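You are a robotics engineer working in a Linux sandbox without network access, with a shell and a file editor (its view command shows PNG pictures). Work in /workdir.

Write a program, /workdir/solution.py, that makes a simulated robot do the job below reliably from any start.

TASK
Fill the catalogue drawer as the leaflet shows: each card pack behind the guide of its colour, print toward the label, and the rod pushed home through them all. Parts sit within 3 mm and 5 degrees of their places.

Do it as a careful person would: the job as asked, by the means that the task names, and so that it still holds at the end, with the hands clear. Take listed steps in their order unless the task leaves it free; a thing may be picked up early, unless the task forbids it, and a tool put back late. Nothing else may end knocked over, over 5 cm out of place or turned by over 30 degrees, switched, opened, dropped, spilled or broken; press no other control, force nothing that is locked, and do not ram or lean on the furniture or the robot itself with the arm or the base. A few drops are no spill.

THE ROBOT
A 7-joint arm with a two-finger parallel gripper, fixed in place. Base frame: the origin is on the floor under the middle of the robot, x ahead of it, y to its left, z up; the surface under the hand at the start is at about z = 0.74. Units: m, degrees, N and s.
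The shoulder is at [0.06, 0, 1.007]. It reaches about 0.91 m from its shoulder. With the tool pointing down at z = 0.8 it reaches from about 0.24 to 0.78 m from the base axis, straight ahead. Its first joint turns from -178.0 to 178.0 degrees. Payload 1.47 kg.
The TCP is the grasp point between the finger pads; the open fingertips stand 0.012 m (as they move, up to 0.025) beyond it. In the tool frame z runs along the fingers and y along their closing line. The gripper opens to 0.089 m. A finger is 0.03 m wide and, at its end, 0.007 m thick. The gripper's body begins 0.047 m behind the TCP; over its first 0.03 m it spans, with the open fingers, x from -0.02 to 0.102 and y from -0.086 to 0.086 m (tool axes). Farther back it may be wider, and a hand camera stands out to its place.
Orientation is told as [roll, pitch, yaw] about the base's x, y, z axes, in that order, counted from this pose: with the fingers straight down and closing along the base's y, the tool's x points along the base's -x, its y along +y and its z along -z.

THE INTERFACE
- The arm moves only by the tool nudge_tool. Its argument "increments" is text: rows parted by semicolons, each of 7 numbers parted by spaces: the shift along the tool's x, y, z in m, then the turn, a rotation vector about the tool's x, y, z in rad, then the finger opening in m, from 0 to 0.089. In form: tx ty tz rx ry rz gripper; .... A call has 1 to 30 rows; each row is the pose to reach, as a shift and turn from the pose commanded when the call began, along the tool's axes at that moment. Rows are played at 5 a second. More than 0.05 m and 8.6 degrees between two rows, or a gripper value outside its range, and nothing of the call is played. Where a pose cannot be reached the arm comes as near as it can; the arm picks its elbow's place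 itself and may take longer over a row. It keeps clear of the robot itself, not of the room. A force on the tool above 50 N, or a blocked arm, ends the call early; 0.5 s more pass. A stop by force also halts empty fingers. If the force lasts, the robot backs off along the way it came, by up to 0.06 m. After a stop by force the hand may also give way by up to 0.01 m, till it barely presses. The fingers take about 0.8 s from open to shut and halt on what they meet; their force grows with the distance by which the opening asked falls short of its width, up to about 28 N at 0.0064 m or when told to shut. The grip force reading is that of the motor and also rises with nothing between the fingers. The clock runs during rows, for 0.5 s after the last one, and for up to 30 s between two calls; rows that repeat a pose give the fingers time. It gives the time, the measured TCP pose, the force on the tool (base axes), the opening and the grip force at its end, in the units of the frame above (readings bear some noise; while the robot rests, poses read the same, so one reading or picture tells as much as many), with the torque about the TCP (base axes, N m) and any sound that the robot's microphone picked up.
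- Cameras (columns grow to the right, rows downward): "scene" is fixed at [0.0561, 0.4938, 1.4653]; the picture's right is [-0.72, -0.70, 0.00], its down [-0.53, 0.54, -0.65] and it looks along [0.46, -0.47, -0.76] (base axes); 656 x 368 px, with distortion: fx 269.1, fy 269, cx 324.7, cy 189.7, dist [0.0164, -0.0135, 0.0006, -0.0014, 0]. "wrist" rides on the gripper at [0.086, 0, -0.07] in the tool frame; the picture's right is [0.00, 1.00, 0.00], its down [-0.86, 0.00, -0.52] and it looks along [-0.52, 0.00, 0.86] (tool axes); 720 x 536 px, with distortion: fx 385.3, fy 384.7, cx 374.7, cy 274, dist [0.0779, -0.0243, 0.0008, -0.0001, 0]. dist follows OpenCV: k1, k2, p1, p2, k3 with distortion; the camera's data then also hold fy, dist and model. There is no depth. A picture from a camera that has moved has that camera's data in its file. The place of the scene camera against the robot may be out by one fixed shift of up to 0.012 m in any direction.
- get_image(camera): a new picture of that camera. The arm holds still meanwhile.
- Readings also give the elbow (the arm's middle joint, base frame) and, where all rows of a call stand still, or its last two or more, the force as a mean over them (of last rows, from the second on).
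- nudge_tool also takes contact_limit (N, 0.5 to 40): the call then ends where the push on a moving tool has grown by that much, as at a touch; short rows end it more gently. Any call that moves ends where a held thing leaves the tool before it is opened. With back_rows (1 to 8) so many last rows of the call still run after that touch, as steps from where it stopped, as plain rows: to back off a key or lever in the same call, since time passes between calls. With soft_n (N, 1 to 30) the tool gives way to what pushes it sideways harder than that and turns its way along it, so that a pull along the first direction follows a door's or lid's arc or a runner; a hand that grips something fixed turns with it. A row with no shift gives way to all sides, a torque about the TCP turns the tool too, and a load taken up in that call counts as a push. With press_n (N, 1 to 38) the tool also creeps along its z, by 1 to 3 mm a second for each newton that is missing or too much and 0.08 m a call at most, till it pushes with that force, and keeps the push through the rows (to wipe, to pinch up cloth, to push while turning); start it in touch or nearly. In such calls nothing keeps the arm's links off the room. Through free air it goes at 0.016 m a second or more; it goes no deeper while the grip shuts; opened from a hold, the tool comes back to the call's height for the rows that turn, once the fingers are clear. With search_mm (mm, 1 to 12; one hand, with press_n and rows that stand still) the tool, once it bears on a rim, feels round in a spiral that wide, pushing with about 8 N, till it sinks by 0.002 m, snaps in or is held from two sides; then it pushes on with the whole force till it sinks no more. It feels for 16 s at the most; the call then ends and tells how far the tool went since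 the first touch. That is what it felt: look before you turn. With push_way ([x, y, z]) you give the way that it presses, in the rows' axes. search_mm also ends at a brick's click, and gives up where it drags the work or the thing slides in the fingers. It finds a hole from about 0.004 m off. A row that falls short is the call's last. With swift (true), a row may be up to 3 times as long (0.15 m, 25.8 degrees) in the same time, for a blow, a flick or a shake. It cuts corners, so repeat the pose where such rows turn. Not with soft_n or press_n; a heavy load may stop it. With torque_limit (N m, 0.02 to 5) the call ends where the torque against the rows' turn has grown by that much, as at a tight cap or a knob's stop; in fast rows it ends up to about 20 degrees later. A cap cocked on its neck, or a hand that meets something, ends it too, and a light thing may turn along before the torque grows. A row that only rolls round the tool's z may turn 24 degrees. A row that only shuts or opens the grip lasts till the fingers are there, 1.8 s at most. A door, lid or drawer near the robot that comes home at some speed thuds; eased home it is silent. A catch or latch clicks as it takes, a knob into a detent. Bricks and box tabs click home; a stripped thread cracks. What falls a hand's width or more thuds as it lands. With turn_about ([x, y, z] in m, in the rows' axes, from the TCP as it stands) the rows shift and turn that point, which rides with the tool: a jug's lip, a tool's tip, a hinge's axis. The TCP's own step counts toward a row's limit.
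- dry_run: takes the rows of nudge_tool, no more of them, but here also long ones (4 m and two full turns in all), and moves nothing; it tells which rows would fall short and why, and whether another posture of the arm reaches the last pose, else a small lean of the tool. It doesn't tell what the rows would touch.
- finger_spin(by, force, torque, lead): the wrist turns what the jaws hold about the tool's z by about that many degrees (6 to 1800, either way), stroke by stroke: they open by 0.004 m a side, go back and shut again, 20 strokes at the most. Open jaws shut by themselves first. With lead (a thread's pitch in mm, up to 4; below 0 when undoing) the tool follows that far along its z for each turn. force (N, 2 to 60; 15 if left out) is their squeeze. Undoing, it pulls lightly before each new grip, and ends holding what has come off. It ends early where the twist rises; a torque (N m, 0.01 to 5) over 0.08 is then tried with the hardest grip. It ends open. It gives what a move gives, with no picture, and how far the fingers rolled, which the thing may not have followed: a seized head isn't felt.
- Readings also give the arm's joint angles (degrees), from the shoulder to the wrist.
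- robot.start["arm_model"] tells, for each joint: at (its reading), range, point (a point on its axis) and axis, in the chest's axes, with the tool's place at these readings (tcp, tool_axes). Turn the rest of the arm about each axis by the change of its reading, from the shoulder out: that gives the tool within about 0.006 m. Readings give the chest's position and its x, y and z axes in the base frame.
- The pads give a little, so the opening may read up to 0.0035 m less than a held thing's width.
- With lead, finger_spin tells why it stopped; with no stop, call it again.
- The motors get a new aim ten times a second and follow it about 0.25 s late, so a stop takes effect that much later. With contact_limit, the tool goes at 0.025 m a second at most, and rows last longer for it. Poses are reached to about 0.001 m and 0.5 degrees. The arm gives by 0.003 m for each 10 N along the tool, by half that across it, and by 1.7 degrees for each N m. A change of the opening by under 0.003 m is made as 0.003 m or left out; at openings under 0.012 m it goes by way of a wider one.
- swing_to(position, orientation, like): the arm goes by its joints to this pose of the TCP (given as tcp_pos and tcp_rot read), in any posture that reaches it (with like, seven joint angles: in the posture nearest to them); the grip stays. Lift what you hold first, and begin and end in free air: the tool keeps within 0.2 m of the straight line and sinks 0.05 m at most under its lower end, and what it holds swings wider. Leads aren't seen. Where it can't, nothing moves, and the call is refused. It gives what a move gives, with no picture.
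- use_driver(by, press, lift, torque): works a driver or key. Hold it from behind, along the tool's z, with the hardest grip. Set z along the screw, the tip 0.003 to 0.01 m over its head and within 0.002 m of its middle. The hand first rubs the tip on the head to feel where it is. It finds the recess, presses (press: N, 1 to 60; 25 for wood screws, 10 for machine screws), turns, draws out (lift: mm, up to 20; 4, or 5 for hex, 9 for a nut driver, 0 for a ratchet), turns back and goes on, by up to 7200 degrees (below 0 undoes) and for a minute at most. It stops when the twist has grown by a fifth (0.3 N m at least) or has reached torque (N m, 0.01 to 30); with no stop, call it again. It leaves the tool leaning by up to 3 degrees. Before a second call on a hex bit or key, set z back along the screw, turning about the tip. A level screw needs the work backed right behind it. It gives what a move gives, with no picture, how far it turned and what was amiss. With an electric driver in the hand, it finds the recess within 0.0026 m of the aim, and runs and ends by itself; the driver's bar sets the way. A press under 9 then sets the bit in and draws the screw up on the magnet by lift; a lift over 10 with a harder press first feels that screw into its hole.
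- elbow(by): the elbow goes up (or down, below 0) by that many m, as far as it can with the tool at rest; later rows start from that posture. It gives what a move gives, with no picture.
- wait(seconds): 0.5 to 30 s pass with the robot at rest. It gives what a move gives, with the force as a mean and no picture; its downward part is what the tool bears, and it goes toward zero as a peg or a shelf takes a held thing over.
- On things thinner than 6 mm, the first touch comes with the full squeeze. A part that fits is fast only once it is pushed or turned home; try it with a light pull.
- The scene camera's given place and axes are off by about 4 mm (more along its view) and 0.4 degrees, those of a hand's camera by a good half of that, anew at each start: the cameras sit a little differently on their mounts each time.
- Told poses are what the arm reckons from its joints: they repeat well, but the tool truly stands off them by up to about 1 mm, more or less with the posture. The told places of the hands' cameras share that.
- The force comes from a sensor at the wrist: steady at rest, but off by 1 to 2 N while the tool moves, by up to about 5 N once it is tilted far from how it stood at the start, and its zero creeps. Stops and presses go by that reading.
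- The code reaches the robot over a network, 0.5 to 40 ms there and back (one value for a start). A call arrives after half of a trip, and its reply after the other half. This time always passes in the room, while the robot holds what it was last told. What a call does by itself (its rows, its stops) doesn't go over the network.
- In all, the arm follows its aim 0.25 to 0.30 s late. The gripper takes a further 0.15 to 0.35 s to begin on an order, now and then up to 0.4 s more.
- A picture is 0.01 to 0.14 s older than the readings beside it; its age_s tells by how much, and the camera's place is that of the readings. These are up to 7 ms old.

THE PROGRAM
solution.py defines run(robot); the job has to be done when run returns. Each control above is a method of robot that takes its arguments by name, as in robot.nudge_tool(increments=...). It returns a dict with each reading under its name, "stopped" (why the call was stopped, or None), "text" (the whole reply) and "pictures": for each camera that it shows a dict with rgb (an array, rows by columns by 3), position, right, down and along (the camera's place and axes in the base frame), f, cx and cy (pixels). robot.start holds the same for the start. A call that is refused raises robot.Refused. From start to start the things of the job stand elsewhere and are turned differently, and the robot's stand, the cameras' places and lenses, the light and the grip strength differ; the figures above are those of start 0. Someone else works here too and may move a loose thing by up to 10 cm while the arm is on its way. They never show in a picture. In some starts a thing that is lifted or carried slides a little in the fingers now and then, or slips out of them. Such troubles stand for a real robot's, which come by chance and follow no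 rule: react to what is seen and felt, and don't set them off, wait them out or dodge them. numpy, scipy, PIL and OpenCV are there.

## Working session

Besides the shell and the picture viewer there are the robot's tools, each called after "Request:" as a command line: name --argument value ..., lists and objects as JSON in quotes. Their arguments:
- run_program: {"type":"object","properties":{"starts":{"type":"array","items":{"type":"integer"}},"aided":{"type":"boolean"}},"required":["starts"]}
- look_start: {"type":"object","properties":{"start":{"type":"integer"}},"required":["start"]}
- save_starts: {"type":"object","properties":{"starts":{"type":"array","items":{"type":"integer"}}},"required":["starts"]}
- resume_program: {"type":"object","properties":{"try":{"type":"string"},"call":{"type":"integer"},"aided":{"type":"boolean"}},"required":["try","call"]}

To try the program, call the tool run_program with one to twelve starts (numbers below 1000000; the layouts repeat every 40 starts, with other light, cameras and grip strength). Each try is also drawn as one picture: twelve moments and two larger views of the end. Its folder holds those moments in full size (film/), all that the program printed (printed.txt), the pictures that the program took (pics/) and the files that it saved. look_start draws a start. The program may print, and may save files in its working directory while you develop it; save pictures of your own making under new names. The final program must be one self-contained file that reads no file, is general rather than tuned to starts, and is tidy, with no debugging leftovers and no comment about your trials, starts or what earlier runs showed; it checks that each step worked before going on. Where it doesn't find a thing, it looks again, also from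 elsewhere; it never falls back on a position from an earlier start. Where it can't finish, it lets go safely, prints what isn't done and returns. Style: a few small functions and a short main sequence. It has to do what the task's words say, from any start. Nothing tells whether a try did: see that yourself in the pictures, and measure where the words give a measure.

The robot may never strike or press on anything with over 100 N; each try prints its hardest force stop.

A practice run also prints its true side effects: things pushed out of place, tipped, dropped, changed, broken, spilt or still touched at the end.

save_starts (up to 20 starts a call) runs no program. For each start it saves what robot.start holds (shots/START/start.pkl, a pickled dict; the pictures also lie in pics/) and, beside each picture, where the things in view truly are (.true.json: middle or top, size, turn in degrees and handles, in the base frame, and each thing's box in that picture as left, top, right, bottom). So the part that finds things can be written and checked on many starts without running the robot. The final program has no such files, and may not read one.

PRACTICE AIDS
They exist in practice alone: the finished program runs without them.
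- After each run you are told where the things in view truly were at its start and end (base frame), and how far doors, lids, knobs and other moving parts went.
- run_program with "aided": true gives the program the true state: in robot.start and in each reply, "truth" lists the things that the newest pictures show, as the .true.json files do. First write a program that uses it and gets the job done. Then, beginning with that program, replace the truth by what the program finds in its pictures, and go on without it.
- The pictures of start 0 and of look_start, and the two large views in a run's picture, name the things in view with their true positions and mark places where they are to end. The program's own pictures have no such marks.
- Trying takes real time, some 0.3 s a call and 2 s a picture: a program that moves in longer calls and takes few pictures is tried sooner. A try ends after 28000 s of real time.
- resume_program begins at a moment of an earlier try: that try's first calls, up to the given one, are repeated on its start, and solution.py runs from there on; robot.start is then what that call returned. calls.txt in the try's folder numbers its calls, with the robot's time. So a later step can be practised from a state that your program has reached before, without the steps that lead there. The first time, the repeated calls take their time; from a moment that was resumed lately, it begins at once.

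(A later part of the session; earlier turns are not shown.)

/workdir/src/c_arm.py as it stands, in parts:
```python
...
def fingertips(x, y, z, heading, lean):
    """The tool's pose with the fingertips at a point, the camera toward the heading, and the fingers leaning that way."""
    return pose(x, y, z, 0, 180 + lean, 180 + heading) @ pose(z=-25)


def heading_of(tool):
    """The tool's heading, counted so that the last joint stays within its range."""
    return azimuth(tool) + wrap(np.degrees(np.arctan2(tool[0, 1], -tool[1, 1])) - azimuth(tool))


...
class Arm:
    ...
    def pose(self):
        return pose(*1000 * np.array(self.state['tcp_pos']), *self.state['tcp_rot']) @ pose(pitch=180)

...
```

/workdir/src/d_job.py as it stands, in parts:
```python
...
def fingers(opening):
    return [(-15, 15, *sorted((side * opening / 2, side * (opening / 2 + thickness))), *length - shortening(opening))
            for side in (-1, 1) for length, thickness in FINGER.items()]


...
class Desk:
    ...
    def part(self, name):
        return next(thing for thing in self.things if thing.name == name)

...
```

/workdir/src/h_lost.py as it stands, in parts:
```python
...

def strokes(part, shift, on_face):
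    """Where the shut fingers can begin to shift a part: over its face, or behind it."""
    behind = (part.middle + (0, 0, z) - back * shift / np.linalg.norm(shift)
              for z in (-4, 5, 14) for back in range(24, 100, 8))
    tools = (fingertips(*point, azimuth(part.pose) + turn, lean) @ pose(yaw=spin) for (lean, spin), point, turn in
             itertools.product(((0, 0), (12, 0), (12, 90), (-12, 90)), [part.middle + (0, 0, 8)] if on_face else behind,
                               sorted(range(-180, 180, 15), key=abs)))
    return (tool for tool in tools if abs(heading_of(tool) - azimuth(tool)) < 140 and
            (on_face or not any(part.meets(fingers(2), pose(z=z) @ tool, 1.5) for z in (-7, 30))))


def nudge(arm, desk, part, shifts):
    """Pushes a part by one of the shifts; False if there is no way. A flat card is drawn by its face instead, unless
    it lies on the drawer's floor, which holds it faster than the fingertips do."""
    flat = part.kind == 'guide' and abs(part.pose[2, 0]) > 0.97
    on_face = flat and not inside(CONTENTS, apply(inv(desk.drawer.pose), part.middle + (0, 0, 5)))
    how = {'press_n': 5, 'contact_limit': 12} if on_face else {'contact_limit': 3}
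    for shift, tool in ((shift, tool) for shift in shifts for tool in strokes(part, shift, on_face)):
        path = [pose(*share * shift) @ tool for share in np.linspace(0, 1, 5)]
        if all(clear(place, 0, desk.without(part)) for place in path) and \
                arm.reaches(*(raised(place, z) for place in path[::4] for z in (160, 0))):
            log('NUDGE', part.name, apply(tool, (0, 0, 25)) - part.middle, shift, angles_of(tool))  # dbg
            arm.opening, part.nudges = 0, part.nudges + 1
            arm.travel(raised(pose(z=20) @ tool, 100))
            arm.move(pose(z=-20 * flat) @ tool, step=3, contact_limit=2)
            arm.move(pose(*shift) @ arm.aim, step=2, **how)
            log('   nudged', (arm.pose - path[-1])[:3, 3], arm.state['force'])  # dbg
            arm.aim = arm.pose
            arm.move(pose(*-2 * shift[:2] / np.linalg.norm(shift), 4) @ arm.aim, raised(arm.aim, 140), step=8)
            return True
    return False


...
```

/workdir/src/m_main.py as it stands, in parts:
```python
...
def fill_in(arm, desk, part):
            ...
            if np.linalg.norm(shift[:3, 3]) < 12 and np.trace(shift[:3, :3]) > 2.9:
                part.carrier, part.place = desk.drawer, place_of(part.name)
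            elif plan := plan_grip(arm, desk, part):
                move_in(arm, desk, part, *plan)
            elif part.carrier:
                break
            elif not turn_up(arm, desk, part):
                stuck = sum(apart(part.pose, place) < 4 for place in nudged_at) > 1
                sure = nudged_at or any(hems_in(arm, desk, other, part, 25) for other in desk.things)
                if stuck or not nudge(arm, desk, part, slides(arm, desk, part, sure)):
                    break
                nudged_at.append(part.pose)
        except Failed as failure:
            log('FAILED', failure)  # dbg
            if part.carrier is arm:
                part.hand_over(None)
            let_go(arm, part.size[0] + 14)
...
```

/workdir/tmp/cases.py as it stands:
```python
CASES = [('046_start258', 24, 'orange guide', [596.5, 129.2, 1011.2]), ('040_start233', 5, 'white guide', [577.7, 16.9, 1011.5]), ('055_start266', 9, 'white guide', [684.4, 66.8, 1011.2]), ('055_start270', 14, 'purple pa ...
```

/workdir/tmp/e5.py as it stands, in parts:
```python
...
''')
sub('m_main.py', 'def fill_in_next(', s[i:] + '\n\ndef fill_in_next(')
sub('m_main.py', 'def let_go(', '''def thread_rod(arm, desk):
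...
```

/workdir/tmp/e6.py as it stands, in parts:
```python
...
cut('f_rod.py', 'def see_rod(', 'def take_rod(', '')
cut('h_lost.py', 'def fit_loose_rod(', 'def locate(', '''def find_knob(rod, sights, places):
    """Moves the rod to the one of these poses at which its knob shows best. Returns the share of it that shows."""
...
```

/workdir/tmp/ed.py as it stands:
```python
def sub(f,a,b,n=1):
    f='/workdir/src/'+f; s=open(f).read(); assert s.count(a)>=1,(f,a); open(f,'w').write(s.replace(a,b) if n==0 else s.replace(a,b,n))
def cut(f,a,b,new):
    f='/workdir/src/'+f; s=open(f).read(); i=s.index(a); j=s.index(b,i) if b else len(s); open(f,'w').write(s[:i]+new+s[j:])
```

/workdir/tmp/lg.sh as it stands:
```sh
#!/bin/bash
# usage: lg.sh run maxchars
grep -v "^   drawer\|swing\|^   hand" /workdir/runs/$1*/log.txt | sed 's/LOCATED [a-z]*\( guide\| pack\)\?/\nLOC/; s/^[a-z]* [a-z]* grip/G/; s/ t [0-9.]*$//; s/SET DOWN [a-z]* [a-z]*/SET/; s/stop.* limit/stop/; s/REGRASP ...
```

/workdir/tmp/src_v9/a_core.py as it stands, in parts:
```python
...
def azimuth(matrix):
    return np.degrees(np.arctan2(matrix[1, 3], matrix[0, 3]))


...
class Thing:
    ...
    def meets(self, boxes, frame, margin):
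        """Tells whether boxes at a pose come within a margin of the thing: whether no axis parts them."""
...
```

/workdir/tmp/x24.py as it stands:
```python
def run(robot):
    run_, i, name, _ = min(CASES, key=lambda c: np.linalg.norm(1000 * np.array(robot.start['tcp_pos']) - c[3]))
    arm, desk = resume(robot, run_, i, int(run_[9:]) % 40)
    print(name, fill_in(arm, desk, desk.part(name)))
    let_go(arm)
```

```bash
cd /workdir/src; PYTHONPATH=/workdir/tmp python - <<'E'
from ed import *
cut('h_lost.py','def strokes(','def nudge','''def strokes(part, shift, on_face):
    """Where the shut fingers can begin to shift a part: over its face, or close behind it."""
    def behind(tool):
        return part.meets(fingers(0), pose(*12 * way[:2], -6) @ tool, 0) and \\
            not any(part.meets(fingers(0), pose(z=z) @ tool, 2) for z in (-6, 30))

    way = shift / np.linalg.norm(shift)
    points = [(0, 0, 8)] if on_face else [(0, 0, z) - back * way for z in (-4, 5, 14) for back in range(24, 100, 5)]
    for (lean, spin), point, turn in itertools.product(((0, 0), (12, 0), (12, 90), (-12, 90)), points,
                                                       sorted(range(-135, 136, 15), key=abs)):
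        tool = fingertips(*part.middle + point, azimuth(part.pose) + turn + spin, lean) @ pose(yaw=spin)
        if on_face or behind(tool):
            yield tool


''')
sub('m_main.py',"sure = nudged_at or any(","sure = len(nudged_at) > 2 or any(")
E
python build.py ../tmp/res.py ../tmp/cases.py ../tmp/x24.py; python -c "
from c_arm import *
print(heading_of(fingertips(500,0,800,20+90,12)@pose(yaw=90)))"
```

```text
1757 lines
20.000000000000036
```

Request:
resume_program --try "046_start258" --call 317

```text
start 258: the program ran to its end; ended at 913 s after 59 calls; force stops 0; side effects: none; picture: runs/063_start258/film.png
truly, at the start (base frame, m): catalogue drawer middle [0.624, -0.064, 0.787], turned 79.0 degrees; guide card middle [0.564, -0.443, 0.793], turned -81.0 degrees; card pack middle [0.686, 0.267, 0.783], turned -98.0 degrees; guide card middle [0.58, -0.55, 0.793], turned -81.0 degrees; card pack middle [0.425, 0.323, 0.783], turned -91.0 degrees; guide card middle [0.548, -0.336, 0.793], turned -81.0 degrees; card pack middle [0.422, 0.155, 0.783], turned -91.0 degrees; guide card middle [0.569, -0.479, 0.793], turned -81.0 degrees; card pack middle [0.678, 0.211, 0.783], turned -98.0 degrees; guide card middle [0.553, -0.372, 0.793], turned -81.0 degrees; card pack middle [0.423, 0.211, 0.783], turned -91.0 degrees; guide card middle [0.574, -0.514, 0.793], turned -81.0 degrees; card pack middle [0.694, 0.322, 0.783], turned -98.0 degrees; guide card middle [0.558, -0.408, 0.793], turned -81.0 degrees; card pack middle [0.424, 0.267, 0.783], turned -91.0 degrees; follower block middle [0.67, 0.156, 0.785], turned -98.0 degrees
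truly, at the end (base frame, m): catalogue drawer middle [0.616, -0.061, 0.787], turned 102.0 degrees; guide card middle [0.531, -0.418, 0.793], turned -103.0 degrees; card pack middle [0.686, 0.266, 0.783], turned -98.0 degrees; guide card middle [0.505, -0.524, 0.793], turned -103.0 degrees; card pack middle [0.425, 0.323, 0.783], turned -91.0 degrees; guide card middle [0.553, -0.313, 0.793], turned -104.0 degrees; card pack middle [0.422, 0.155, 0.783], turned -91.0 degrees; guide card middle [0.522, -0.454, 0.793], turned -103.0 degrees; card pack middle [0.678, 0.211, 0.783], turned -98.0 degrees; guide card middle [0.6, -0.029, 0.755], turned 103.0 degrees; card pack middle [0.423, 0.211, 0.783], turned -91.0 degrees; guide card middle [0.628, -0.118, 0.801], turned 102.0 degrees; card pack middle [0.632, -0.13, 0.791], turned 102.0 degrees; guide card middle [0.635, -0.149, 0.801], turned 102.0 degrees; card pack middle [0.639, -0.164, 0.791], turned 103.0 degrees; follower block middle [0.644, -0.184, 0.793], turned 103.0 degrees
resumed located [0.2 0.  0. ]
orange guide False
```

```bash
cd /workdir/tmp; ./lg.sh 063 1800
```

```text
|LOC 0.99 0.47 [646 -39 755] [-167 90 0]|NUDGE orange guide [50 -46 5] [-33 30 0] [168 0 -3.5]| stop [-0.5 -0 -11] [0.7, 0.9, 0.6]| nudged [0 0.3 2] [0.4, 0.8, 0.1]
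LOC 0.99 0.47 [646 -38 755] [-167 90 0]|NUDGE orange guide [50 -46 5] [-33 30 0] [168 0 -3.4]| stop [-0.1 0.1 -10] [0.7, 1.1, 0.4]| nudged [0.2 0 2.5] [0.6, 0.9, 0.0]
LOC 1.0 0.48 [647 -39 755] [-167 90 0]|WAIT orange guide|
```

```bash
cd /workdir/src && wc -l *.py && cat e_parts.py
```

```text
  320 a_core.py
  132 b_find.py
   12 build.py
  168 c_arm.py
  144 d_job.py
  232 e_parts.py
  112 f_rod.py
  118 g_room.py
  385 h_lost.py
  123 m_main.py
 1746 total
from d_job import *


# ---------------------------------------------------------------- guides and packs

# How far below its top a part may be held. The fingers don't fit between two guides, so a pack falls by as much
# when it is let go, and the farther it falls, the more it jumps aside.
DEPTHS = {'follower': (24, 14), 'pack': (14, 9), 'guide': (36, 27, 19, 11, 2, 7, -6, -11)}


def place_of(name):
    """Where a part belongs, in the drawer's frame."""
    if name == 'follower':
        return pose(-126.5, 0, 14)
    colour, kind = name.split()
    return pose(SLOTS[list(TABS).index(colour)] - (15.5 if colour == 'white' else 16) * (kind == 'pack'), 0, 14)


def height_for(part):
    """How high the fingertips go with a part: one that lay loose may hang down from them."""
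    return SWING if part.carrier is None else CARRY


def top_at(part, y):
    return max([part.size[2]] + [box[5] for box in part.boxes if box[2] < y < box[3]])


def from_above(tool):
    return tool[2, 2] < -0.15


def opening_for(width):
    return width + (6 if width > 40 else 10)


def can_take(arm, desk, part, grip, width):
    """Tells whether the hand gets to a grip and away from it. At a part's edges, the fingers may bear on its bed."""
    tool, opening, spare = part.pose @ grip, opening_for(width), 4.5 * (width > 40)
    return from_above(tool) and not any(part.meets(fingers(opening), backed(tool, z), 1) for z in (0, 20, 45)) and \
        all(clear(backed(tool, z), opening, desk.things, part) for z in (spare, 20, 45)) and \
        arm.reaches(tool, pose(z=TABLE + 70 - lowest(part.boxes, part.pose)) @ backed(tool, 60))


def ranked(options, effort, failures):
    """The options from easy to hard, shuffled a little after each failure so that it isn't just repeated."""
    random = np.random.default_rng(failures)
    return sorted(options, key=lambda option: effort(option) + random.uniform(0, 15 * failures))


def plan_grip(arm, desk, part):
    """The best pose of the tool on a part, and how far above its place the part has to be let go; or None."""
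    (thickness, _, top), goal = part.size, desk.drawer.pose @ place_of(part.name)
    turns = {side: max(abs(heading_of(place @ fingertips(0, 0, 0, 90 * side, 0)) - azimuth(place))
                       for place in (part.pose, goal)) for side in (1, -1)}
    options = itertools.product((1, -1), (-50, -40, -30, -20, -15, -10, 0, 10, 15, 20, 30, 40, 50),
                                (0, -3, 3, -20, 20, -38, 38, -44, 44, -50, 50))

    def effort(option):
        side, lean, y = option
        slant = 1 + (part.pose @ fingertips(0, 0, 0, 90 * side, lean))[2, 2]
        return abs(lean - 4) + abs(y) / 2 + max(turns[side] - 90, 0) / 2 + 100 * slant ** 2

    for depth, (side, lean, y) in itertools.product(DEPTHS[part.kind], ranked(options, effort, part.fumbles)):
        grip = fingertips(0, y, top - depth, 90 * side, lean)
        if top - depth > min(top_at(part, y - 15), top_at(part, y + 15)) - 7 or not from_above(part.pose @ grip):
            continue
        lifts = (z for z in range(37) if clear(pose(z=z) @ goal @ grip, thickness + 6, desk.things, part))
        if clear(pose(z=36) @ goal @ grip, thickness + 6, desk.things, part) and \
                can_take(arm, desk, part, grip, thickness) and \
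                arm.reaches(goal @ grip, raised(goal @ grip, height_for(part))):
            return grip, next(lifts)
    return None


def see_in_stand(arm, desk, part, grip):
    """Looks at a part from over its grip. Tells whether it stands in its stand."""
    for _ in range(3):
        arm.opening = 89.0
        arm.travel(raised(part.pose @ grip, CARRY))
        view = arm.picture()
        if stands_still(arm, desk, part.carrier, view):
            quality = fit(part, [view], desk.things, (1.5, 1 * (part.kind != 'guide'), 0, 0, 1, 1), (4, 3, 2))
            snap(part.name, arm, desk)  # dbg
            log('   part', round(quality, 2))  # dbg
            part.move_to(pose(*apply(part.pose, (0, 0, 60))[:2], TABLE + 6, yaw=yaw_of(part.pose)))
            return quality > 0.4
    return False


def fetch(arm, part, grip, width):
    """Takes a part and draws it out. Returns False if the hand meets something or doesn't get hold of the part."""
    log(part.name, 'grip', apply(grip, (0, 0, 25)), angles_of(grip), 't', arm.state['time_s'])  # dbg
    tool, opening = part.pose @ grip, opening_for(width)
    arm.opening = opening
    arm.travel(backed(tool, 60), height_for(part))
    arm.move(tool, step=5, contact_limit=5)
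    held = apart(arm.pose, tool) < 7 and arm.take(part, grip, width)
    if not held:
        part.fumbles += 1
        arm.grip(opening)
    arm.move(backed(arm.aim, 30), step=8)
    return held


def set_down(arm, desk, part, place):
    """Stands the held part at a place in the drawer's frame and draws the hand back."""
    tool = desk.drawer.pose @ place @ inv(part.place)
    arm.travel(arm.lifted(backed(tool, 50), SWING), SWING)
    arm.move(backed(tool, 50), backed(tool, -4), step=3, contact_limit=3)
    log('SET DOWN', part.name, (arm.pose - tool)[:3, 3], arm.state['force'])  # dbg
    arm.grip(opening_for(arm.held))
    part.carrier, part.place = None, desk.drawer.pose @ place
    arm.move(backed(arm.aim, 50), step=10)


def hold_at(desk, part, x=0.0, y=0.0, z=0.0, tilt=0.0):
    """The tool's pose with the held part off its place, its foot at height z and tilted about its leading corner."""
    half, x = part.boxes[0][3], place_of(part.name)[0, 3] + x
    return desk.drawer.pose @ pose(x, y + half, z, -tilt) @ pose(y=-half) @ inv(part.place)


def offset(desk, part):
    """Where a part is, from its place."""
    return inv(desk.drawer.pose @ place_of(part.name)) @ part.pose


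def see_hold(desk, part, view):
    """Fits the held part to a picture, and tells whether it fits. Only a pack's top shows how it has slid."""
    held = part.place
    if part.kind == 'pack':
        shifts = [(0, y + 1.2 * roll, 0, roll) for roll in (0, -5, 5, -10, 10) for y in (0, -6, 6)]
        quality = best_fit(part, [view], desk.things, (1, 4, 3, 3, 0, 0.5), shifts, reaches=(12, 8, 4, 3))
        fits = quality > (0.6 if apart(held, part.place) < 2 else 0.7)
    else:
        fits = fit(part, [view], desk.things, (1.5, 0, 0, 0, 0, 0.4), reaches=(8, 5, 3, 2)) > 0.45
    log('   hand', round(quality, 2) if part.kind == 'pack' else fits, (inv(held) @ part.place)[:3, 3], angles_of(inv(held) @ part.place))  # dbg
    if not fits:
        part.place = held
    return fits


def lower_guide(arm, desk, guide, bottom):
    """Sets one corner of the held guide into its groove, feels for the groove's end, and levels the guide."""
    at = functools.partial(hold_at, desk, guide)
    arm.move(at(0, -1.8, 105, 5), step=10)
    for x, touch in ((0, 1.5), (0.45, 2.5), (-0.45, 2.5)):
        if not arm.move(at(2 * x, -1.8, 68, 5), step=5, contact_limit=4):
            return
        if arm.move(at(2 * x, -1.8, 62, 5), at(x, -1.8, 58, 5), step=2, contact_limit=5) and \
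                not arm.move(at(x, 4, 58, 5), step=0.8, contact_limit=touch):
            y = apply(offset(desk, guide), (0, 67, 0))[1] - 67
            log('   corner True', x, round(y, 1))  # dbg
            if abs(y) < 3 and arm.move(at(x, y + 1, 55, 4), at(x, y + 0.6, 49), step=2, contact_limit=8):
                arm.move(at(x, y + 0.3, bottom), step=5, contact_limit=8)
                return


def lower_block(arm, desk, part, bottom):
    """Lowers the follower, or a pack past its guide's label. If it lands on a side, tries a little beside that."""
    at = functools.partial(hold_at, desk, part)
    aside, x = (0, 0, 0.8, -0.8)[part.misses % 4], 2 if part.name == 'follower' else 0.5
    arm.move(at(aside, 0, 112), step=10)
    if arm.move(at(aside, 0, 102), at(1.2, 0, 96), at(1.2, 0, 85), at(x, 0, 69), step=4, contact_limit=5):
        for y in (0, 2, -2, 4, -4):
            if arm.move(at(x, y, 68), at(x, y, 58), at(0, y, bottom), step=4, contact_limit=5):
                log('   beside', y)  # dbg
                return


def put(arm, desk, part, lift):
    """Puts the held part into its place. Returns False if it has slid in the fingers or catches."""
    for _ in range(4):
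        arm.travel(arm.lifted(hold_at(desk, part), CARRY + 12))
        view = arm.picture()
        snap(part.name, arm, desk)  # dbg
        if stands_still(arm, desk, desk.drawer, view):
            break
    if see_hold(desk, part, view) or part.kind != 'pack':
        (lower_guide if part.kind == 'guide' else lower_block)(arm, desk, part, 14.5 + lift)
    log('   down', offset(desk, part)[:3, 3], angles_of(offset(desk, part)), arm.state['force'])  # dbg
    if offset(desk, part)[2, 3] > max(lift + 3, 25):
        return False
    arm.grip(part.size[0] + 6)
    part.carrier, part.place = desk.drawer, place_of(part.name)
    arm.move(raised(arm.aim, 125), step=15)
    return True


def put_aside(arm, desk, part):
    """Stands the held part at the drawer's front, where it can be taken anew."""
    def effort(place):
        tool = desk.drawer.pose @ place @ inv(part.place)
        return not arm.reaches(tool, pose(z=50) @ tool), place[0, 0] < 0, -tool[:2, 2] @ tool[:2, 3]

    log('CAUGHT', part.name, offset(desk, part)[2, 3].round(1))  # dbg
    part.misses += 1
    arm.move(raised(arm.aim, 140), step=8)
    set_down(arm, desk, part, min(ASKEW if part.kind == 'guide' else (ON_FRONT, ON_FRONT @ pose(yaw=180)), key=effort))


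def is_seated(arm, desk, part):
    """Looks at a part from the front, where its height shows."""
    place = place_of(part.name)
    arm.opening = 89.0
    arm.travel(pose(*45 * desk.drawer.pose[:3, 0]) @ raised(arm.aim, CARRY))
    view = arm.picture()
    stands_still(arm, desk, desk.drawer, view)
    quality = fit(part, [view], desk.things, (3, 2, 3, 1, 1, 1))
    snap(part.name, arm, desk)  # dbg
    shift = offset(desk, part)
    log('   placed', round(quality, 2), shift[:3, 3], angles_of(shift))  # dbg
    seated = quality > 0.5 and apart(place, part.place) < 2.8
    part.place = place @ pose(*shift[:2, 3] * seated * (part.kind != 'guide'))
    return seated


def press_down(arm, desk, part):
    """Presses on a part near both its ends with the shut fingers. Tells whether it is at its full depth then."""
    gaps = []
    for y in (-45, 45, -45):
        tools = [part.pose @ fingertips(0, y, top_at(part, y) + 15 * np.sin(np.radians(lean)), heading, lean)
                 for lean in (0, 15, 30) for heading in (90, -90)]
        tool = next((tool for tool in tools if arm.reaches(tool, raised(tool, 150))), None)
        if tool is None:
            return False
        arm.opening = 0
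        arm.travel(raised(tool, 150), 150)
        arm.move(pose(z=-3) @ tool, step=3, contact_limit=6)
        gaps.append((arm.pose - tool)[2, 3])
    log('PRESSED', part.name, np.round(gaps, 1))  # dbg
    arm.move(raised(arm.aim, 150), step=15)
    return np.abs(gaps[1:]).max() < 2.5
```

```bash
cd /workdir/src && cat d_job.py m_main.py
```

```text
from c_arm import *

# The hand's body in the tool's frame, and the lengths of a finger with its thickness there.
HAND = [(-20, 20, -70, 70, -77, -47), (20, 104, -45, 45, -90, -47), (-48, 48, -48, 48, -295, -100)]
FINGER = {(8, 25): 7, (-17, 8): 14, (-32, -17): 19.5, (-42, -32): 24.5, (-64, -42): 42}


def shortening(opening):
    """How much the fingers draw back as they open."""
    return np.interp(opening, (40, 60, 75, 89), (0, 3.6, 7.7, 13))


def fingers(opening):
    return [(-15, 15, *sorted((side * opening / 2, side * (opening / 2 + thickness))), *length - shortening(opening))
            for side in (-1, 1) for length, thickness in FINGER.items()]


def clear(tool, opening, things, but=None):
    """Tells whether the hand is clear of the table and the things at this pose."""
    boxes, close = fingers(opening), [thing for thing in things if apart(thing.pose, tool) < 450]
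    return lowest(HAND, tool) > TABLE + 10 and lowest(boxes, tool) > TABLE and not any(
        thing is not but and thing.meets(boxes, tool, 1.5) or thing.meets(HAND, tool, 5) for thing in close)


# ---------------------------------------------------------------- finding things

class Desk:
    """What is known about the things on the table."""

    def __init__(self):
        self.drawer = Thing('drawer', DRAWER, pose(), faint=RIBS_AND_PULL)
        self.rest = Thing('rod rest', REST, pose())
        self.rod = Thing('rod', ROD, pose(z=32), self.rest)
        self.leaflet = Thing('leaflet', LEAFLET, pose())
        self.stands, self.things = [], [self.drawer, self.rest, self.rod]
        for name, base, part, count, pitch in [('guide stand', GUIDE_STAND, GUIDE, 7, 36)] + \
                2 * [('pack stand', PACK_STAND, PACK, 4, 56)]:
            stand = Thing(name, base, pose())
            self.stands.append(stand)
            self.things += [stand] + [Thing('part', part, pose(pitch * (slot - (count - 1) / 2), 0, 6), stand)
                                      for slot in range(count)]

    def part(self, name):
        return next(thing for thing in self.things if thing.name == name)

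    def without(self, part):
        return [thing for thing in self.things if thing is not part]

    def depth_on_table(self, point):
        """How far a point lies within the area that the things span, which is sure to be table."""
        corners = np.vstack([apply(thing.pose, outline(thing.boxes[:1])[0])
                             for thing in (self.drawer, self.rest, self.leaflet, *self.stands)])
        return cv2.pointPolygonTest(cv2.convexHull(np.float32(corners[:, :2])), point[:2].tolist(), True)


def sweep(arm, azimuths, radius):
    if azimuth(arm.pose) > np.mean(azimuths):
        azimuths = azimuths[::-1]
    return [view for angle in azimuths
            for view in arm.look(apply(pose(yaw=angle), (radius, 0, TABLE)), distance=520)]


def close_views(arm, thing):
    """Pictures of a thing from both its ends, and for the drawer with the hand turned both ways."""
    if thing.name == 'rod rest':
        return arm.look(apply(thing.pose, (-120, 0, 30)))
    views = []
    for side in (-1, 1):
        point = apply(thing.pose, (side * {'pack stand': 110, 'guide stand': 70}.get(thing.name, 0), 0, 60))
        views += arm.look(point, azimuth(thing.pose) + side * 65 * (thing.name == 'drawer'), distance=300)
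    return views


def survey(arm, views):
    """Finds everything in the views and in closer ones. Returns None if something isn't found."""
    desk, free = Desk(), np.ones(GRID.shape[:2], bool)
    for thing in [desk.drawer, *desk.stands, desk.rest]:
        family = [thing] + thing.load(desk.things)
        search(thing, views, family, free & near(desk.drawer.pose, 450) if thing is desk.rest else free)
        close = close_views(arm, thing)
        views += close
        search(thing, views, family, free & near(thing.pose, 150 if thing is not desk.rest else 300))
        best_fit(thing, views, family, reaches=(8, 6, 4, 3, 2, 2), calibrate=thing is desk.drawer)
        quality = best_fit(thing, close, family) if close else 0
        log(thing.name, round(quality, 2), thing.pose[:2, 3], round(yaw_of(thing.pose), 1), arm.mount)  # dbg
        if quality < 0.4:
            return None
        free &= ~near(thing.pose, 100)
    guide_stand, *pack_stands = desk.stands
    worst = max(name_parts(guide_stand.load(desk.things), views, desk.things, GUIDES),
                name_parts([p for stand in pack_stands for p in stand.load(desk.things)], views, desk.things, PACKS))
    log('colours', worst, [t.name for t in desk.things if t.carrier])  # dbg
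    if worst > 0.25:
        return None
    face_guides(guide_stand, views, desk.things)
    for stand in pack_stands:
        face_packs(stand, views, desk.things)
    desk.leaflet.move_to(find_leaflet(views, near(desk.drawer.pose, 380)))
    log('leaflet', desk.leaflet.pose[:2, 3], yaw_of(desk.leaflet.pose))  # dbg
    desk.things.append(desk.leaflet)
    return desk


def find_everything(arm):
    views = [arm.picture()]
    arm.travel(fingertips(*arm.pose[:2, 3], TABLE + 330, azimuth(arm.pose), 0), height=330)
    arm.robot.elbow(by=0.2)
    for azimuths, radius in (((-50, -25, 0, 25, 50), 600), ((-85, -62, -37, -12, 12, 37, 62, 85), 680),
                             ((-75, -50, -25, 0, 25, 50, 75), 520)):
        views += sweep(arm, azimuths, radius)
        desk = survey(arm, views)
        if desk:
            return desk
        views = []
    raise Failed('the things of the job were not found')


def stands_still(arm, desk, thing, view):
    """Fits a thing on the table to a new picture. If it has been moved, finds it anew and returns False."""
    before = thing.pose
    quality = best_fit(thing, [view], desk.things)
    log('  ', thing.name, round(quality, 2), (inv(before) @ thing.pose)[:2, 3], round(yaw_of(inv(before) @ thing.pose), 1))  # dbg
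    if quality > 0.48 and apart(before, thing.pose) < 4:
        return True
    thing.move_to(before)
    find_again(arm, desk, thing)
    return apart(before, thing.pose) < 2 and abs(yaw_of(inv(before) @ thing.pose)) < 1


def search_near(thing, views, things, place):
    return search(thing, views, things, near(place, 150), yaw_of(place) + np.arange(-60, 61, 3)) if views else 0


def find_again(arm, desk, thing):
    """Looks for a thing round the place where it stood, if need be from several sides."""
    before, views = thing.pose, []
    for x, y in ((0, 0), (-90, -60), (90, -60), (0, 90)):
        views += arm.look(apply(before, (x, y, 60)), distance=360)
        quality = search_near(thing, views, desk.things, before)
        log('AGAIN', thing.name, round(quality, 2), (inv(before) @ thing.pose)[:2, 3], round(yaw_of(inv(before) @ thing.pose), 1))  # dbg
        snap('again', arm, desk)  # dbg
        if quality > 0.6 - 0.05 * len(views):
            return
    raise Failed(f'the {thing.name} was not found again')
from h_lost import *


# ---------------------------------------------------------------- the job

def let_go(arm, opening=0):
    """Lowers what the fingers hold until it bears on something, opens them, and lifts the hand clear."""
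    with contextlib.suppress(Dropped):
        if arm.held:
            arm.move(pose(z=TABLE + 20 - arm.aim[2, 3]) @ arm.aim, step=5, contact_limit=3)
    arm.grip(min(max(arm.width + 10, opening), 89))
    arm.move(arm.lifted(arm.aim, SWING), step=15)


def covered(place, things, margin=0):
    """Tells whether something lies in or over a part's place."""
    return any(thing.meets([(0, 0, -60, 60, 0.2, 150)], place, margin) for thing in things)


def hems_in(arm, desk, other, part, margin):
    """Tells whether another part stands close to a loose one, and can be taken out of its stand."""
    return other.carrier in desk.stands and other.meets(part.boxes, part.pose, margin) and \
        not covered(other.pose, [part], -3) and plan_grip(arm, desk, other) is not None


def move_in(arm, desk, part, grip, lift):
    """One attempt to bring a part from where it is to its place."""
    height = height_for(part) + 12
    if (part.carrier is None or see_in_stand(arm, desk, part, grip)) and fetch(arm, part, grip, part.size[0]):
        arm.travel(arm.lifted(hold_at(desk, part), height), height)
        if not put(arm, desk, part, lift):
            put_aside(arm, desk, part)


def fill_in(arm, desk, part):
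    """Puts a part into the drawer and checks it; after a mishap, looks where it is and goes on from there.

    Returns False if the part has to wait until its neighbours are out of the way."""
    nudged_at = []
    for attempt in range(12):
        if covered(desk.drawer.pose @ place_of(part.name), desk.without(part)):
            break
        if attempt or part.carrier is None:
            locate(arm, desk, part)
        shift = offset(desk, part)
        try:
            if np.linalg.norm(shift[:3, 3]) < 12 and np.trace(shift[:3, :3]) > 2.9:
                part.carrier, part.place = desk.drawer, place_of(part.name)
            elif plan := plan_grip(arm, desk, part):
                move_in(arm, desk, part, *plan)
            elif part.carrier:
                break
            elif not turn_up(arm, desk, part):
                stuck = sum(apart(part.pose, place) < 4 for place in nudged_at) > 1
                sure = len(nudged_at) > 2 or any(hems_in(arm, desk, other, part, 25) for other in desk.things)
                if stuck or not nudge(arm, desk, part, slides(arm, desk, part, sure)):
                    break
                nudged_at.append(part.pose)
        except Failed as failure:
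            log('FAILED', failure)  # dbg
            if part.carrier is arm:
                part.hand_over(None)
            let_go(arm, part.size[0] + 14)
        if part.carrier is desk.drawer and (is_seated(arm, desk, part) or press_down(arm, desk, part)):
            return True
    log('WAIT', part.name)  # dbg
    return False


def fill_in_next(arm, desk, parts):
    """Puts in the first of the parts, or else another, above all one that is in its way. Returns that part."""
    first, *others = parts
    if fill_in(arm, desk, first):
        return first
    others.sort(key=lambda other: apart(other.pose, first.pose) if hems_in(arm, desk, other, first, 90) else np.inf)
    for part in others[:-1] + [first, first] + others[-1:]:
        if fill_in(arm, desk, part):
            return part
    raise Failed(f'the {first.name} cannot be taken as it lies')


def thread_rod(arm, desk):
    """Puts the rod through the filled drawer. If it catches or falls, begins again from its rest."""
    for _ in range(8):
        try:
            if desk.rod.carrier is None or not see_rod(arm, desk):
                recover_rod(arm, desk)
                continue
            plan = plan_rod(arm, desk) or plan_rod(arm, desk, desk.stands, give=3)
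            log('rod plan', plan)  # dbg
            if plan is None:
                push_aside(arm, desk)
                continue
            lean, first_roll, roll = plan
            if take_rod(arm, desk.rod, rod_grip(first_roll, lean)):
                if depth := insert_rod(arm, desk, lean, roll - first_roll):
                    return push_rod(arm, desk, depth, lean, roll)
                put_back(arm, desk)
        except Failed as failure:
            log('FAILED', failure)  # dbg
            if desk.rod.carrier is desk.drawer:
                raise
            desk.rod.hand_over(None)
            let_go(arm, 20)
    raise Failed('the rod does not go in')


def run(robot):
    arm = Arm(robot)
    to_do = ['follower', *(f'{colour} {kind}' for colour in TABS for kind in ('guide', 'pack'))]
    try:
        desk = find_everything(arm)
        snap('survey', arm, desk)  # dbg
        make_room(arm, desk)
        while to_do:
            to_do.remove(fill_in_next(arm, desk, [desk.part(name) for name in to_do]).name)
        thread_rod(arm, desk)
        print('The drawer is filled and the rod is home.')
    except (Failed, robot.Refused) as failure:
        print(f'Stopped, as {failure}. Not in place:', ', '.join(to_do + ['rod']))
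        snap('failed', arm, desk)  # dbg
        arm.picture(); robot.get_image(camera='scene')  # dbg
    let_go(arm)
```

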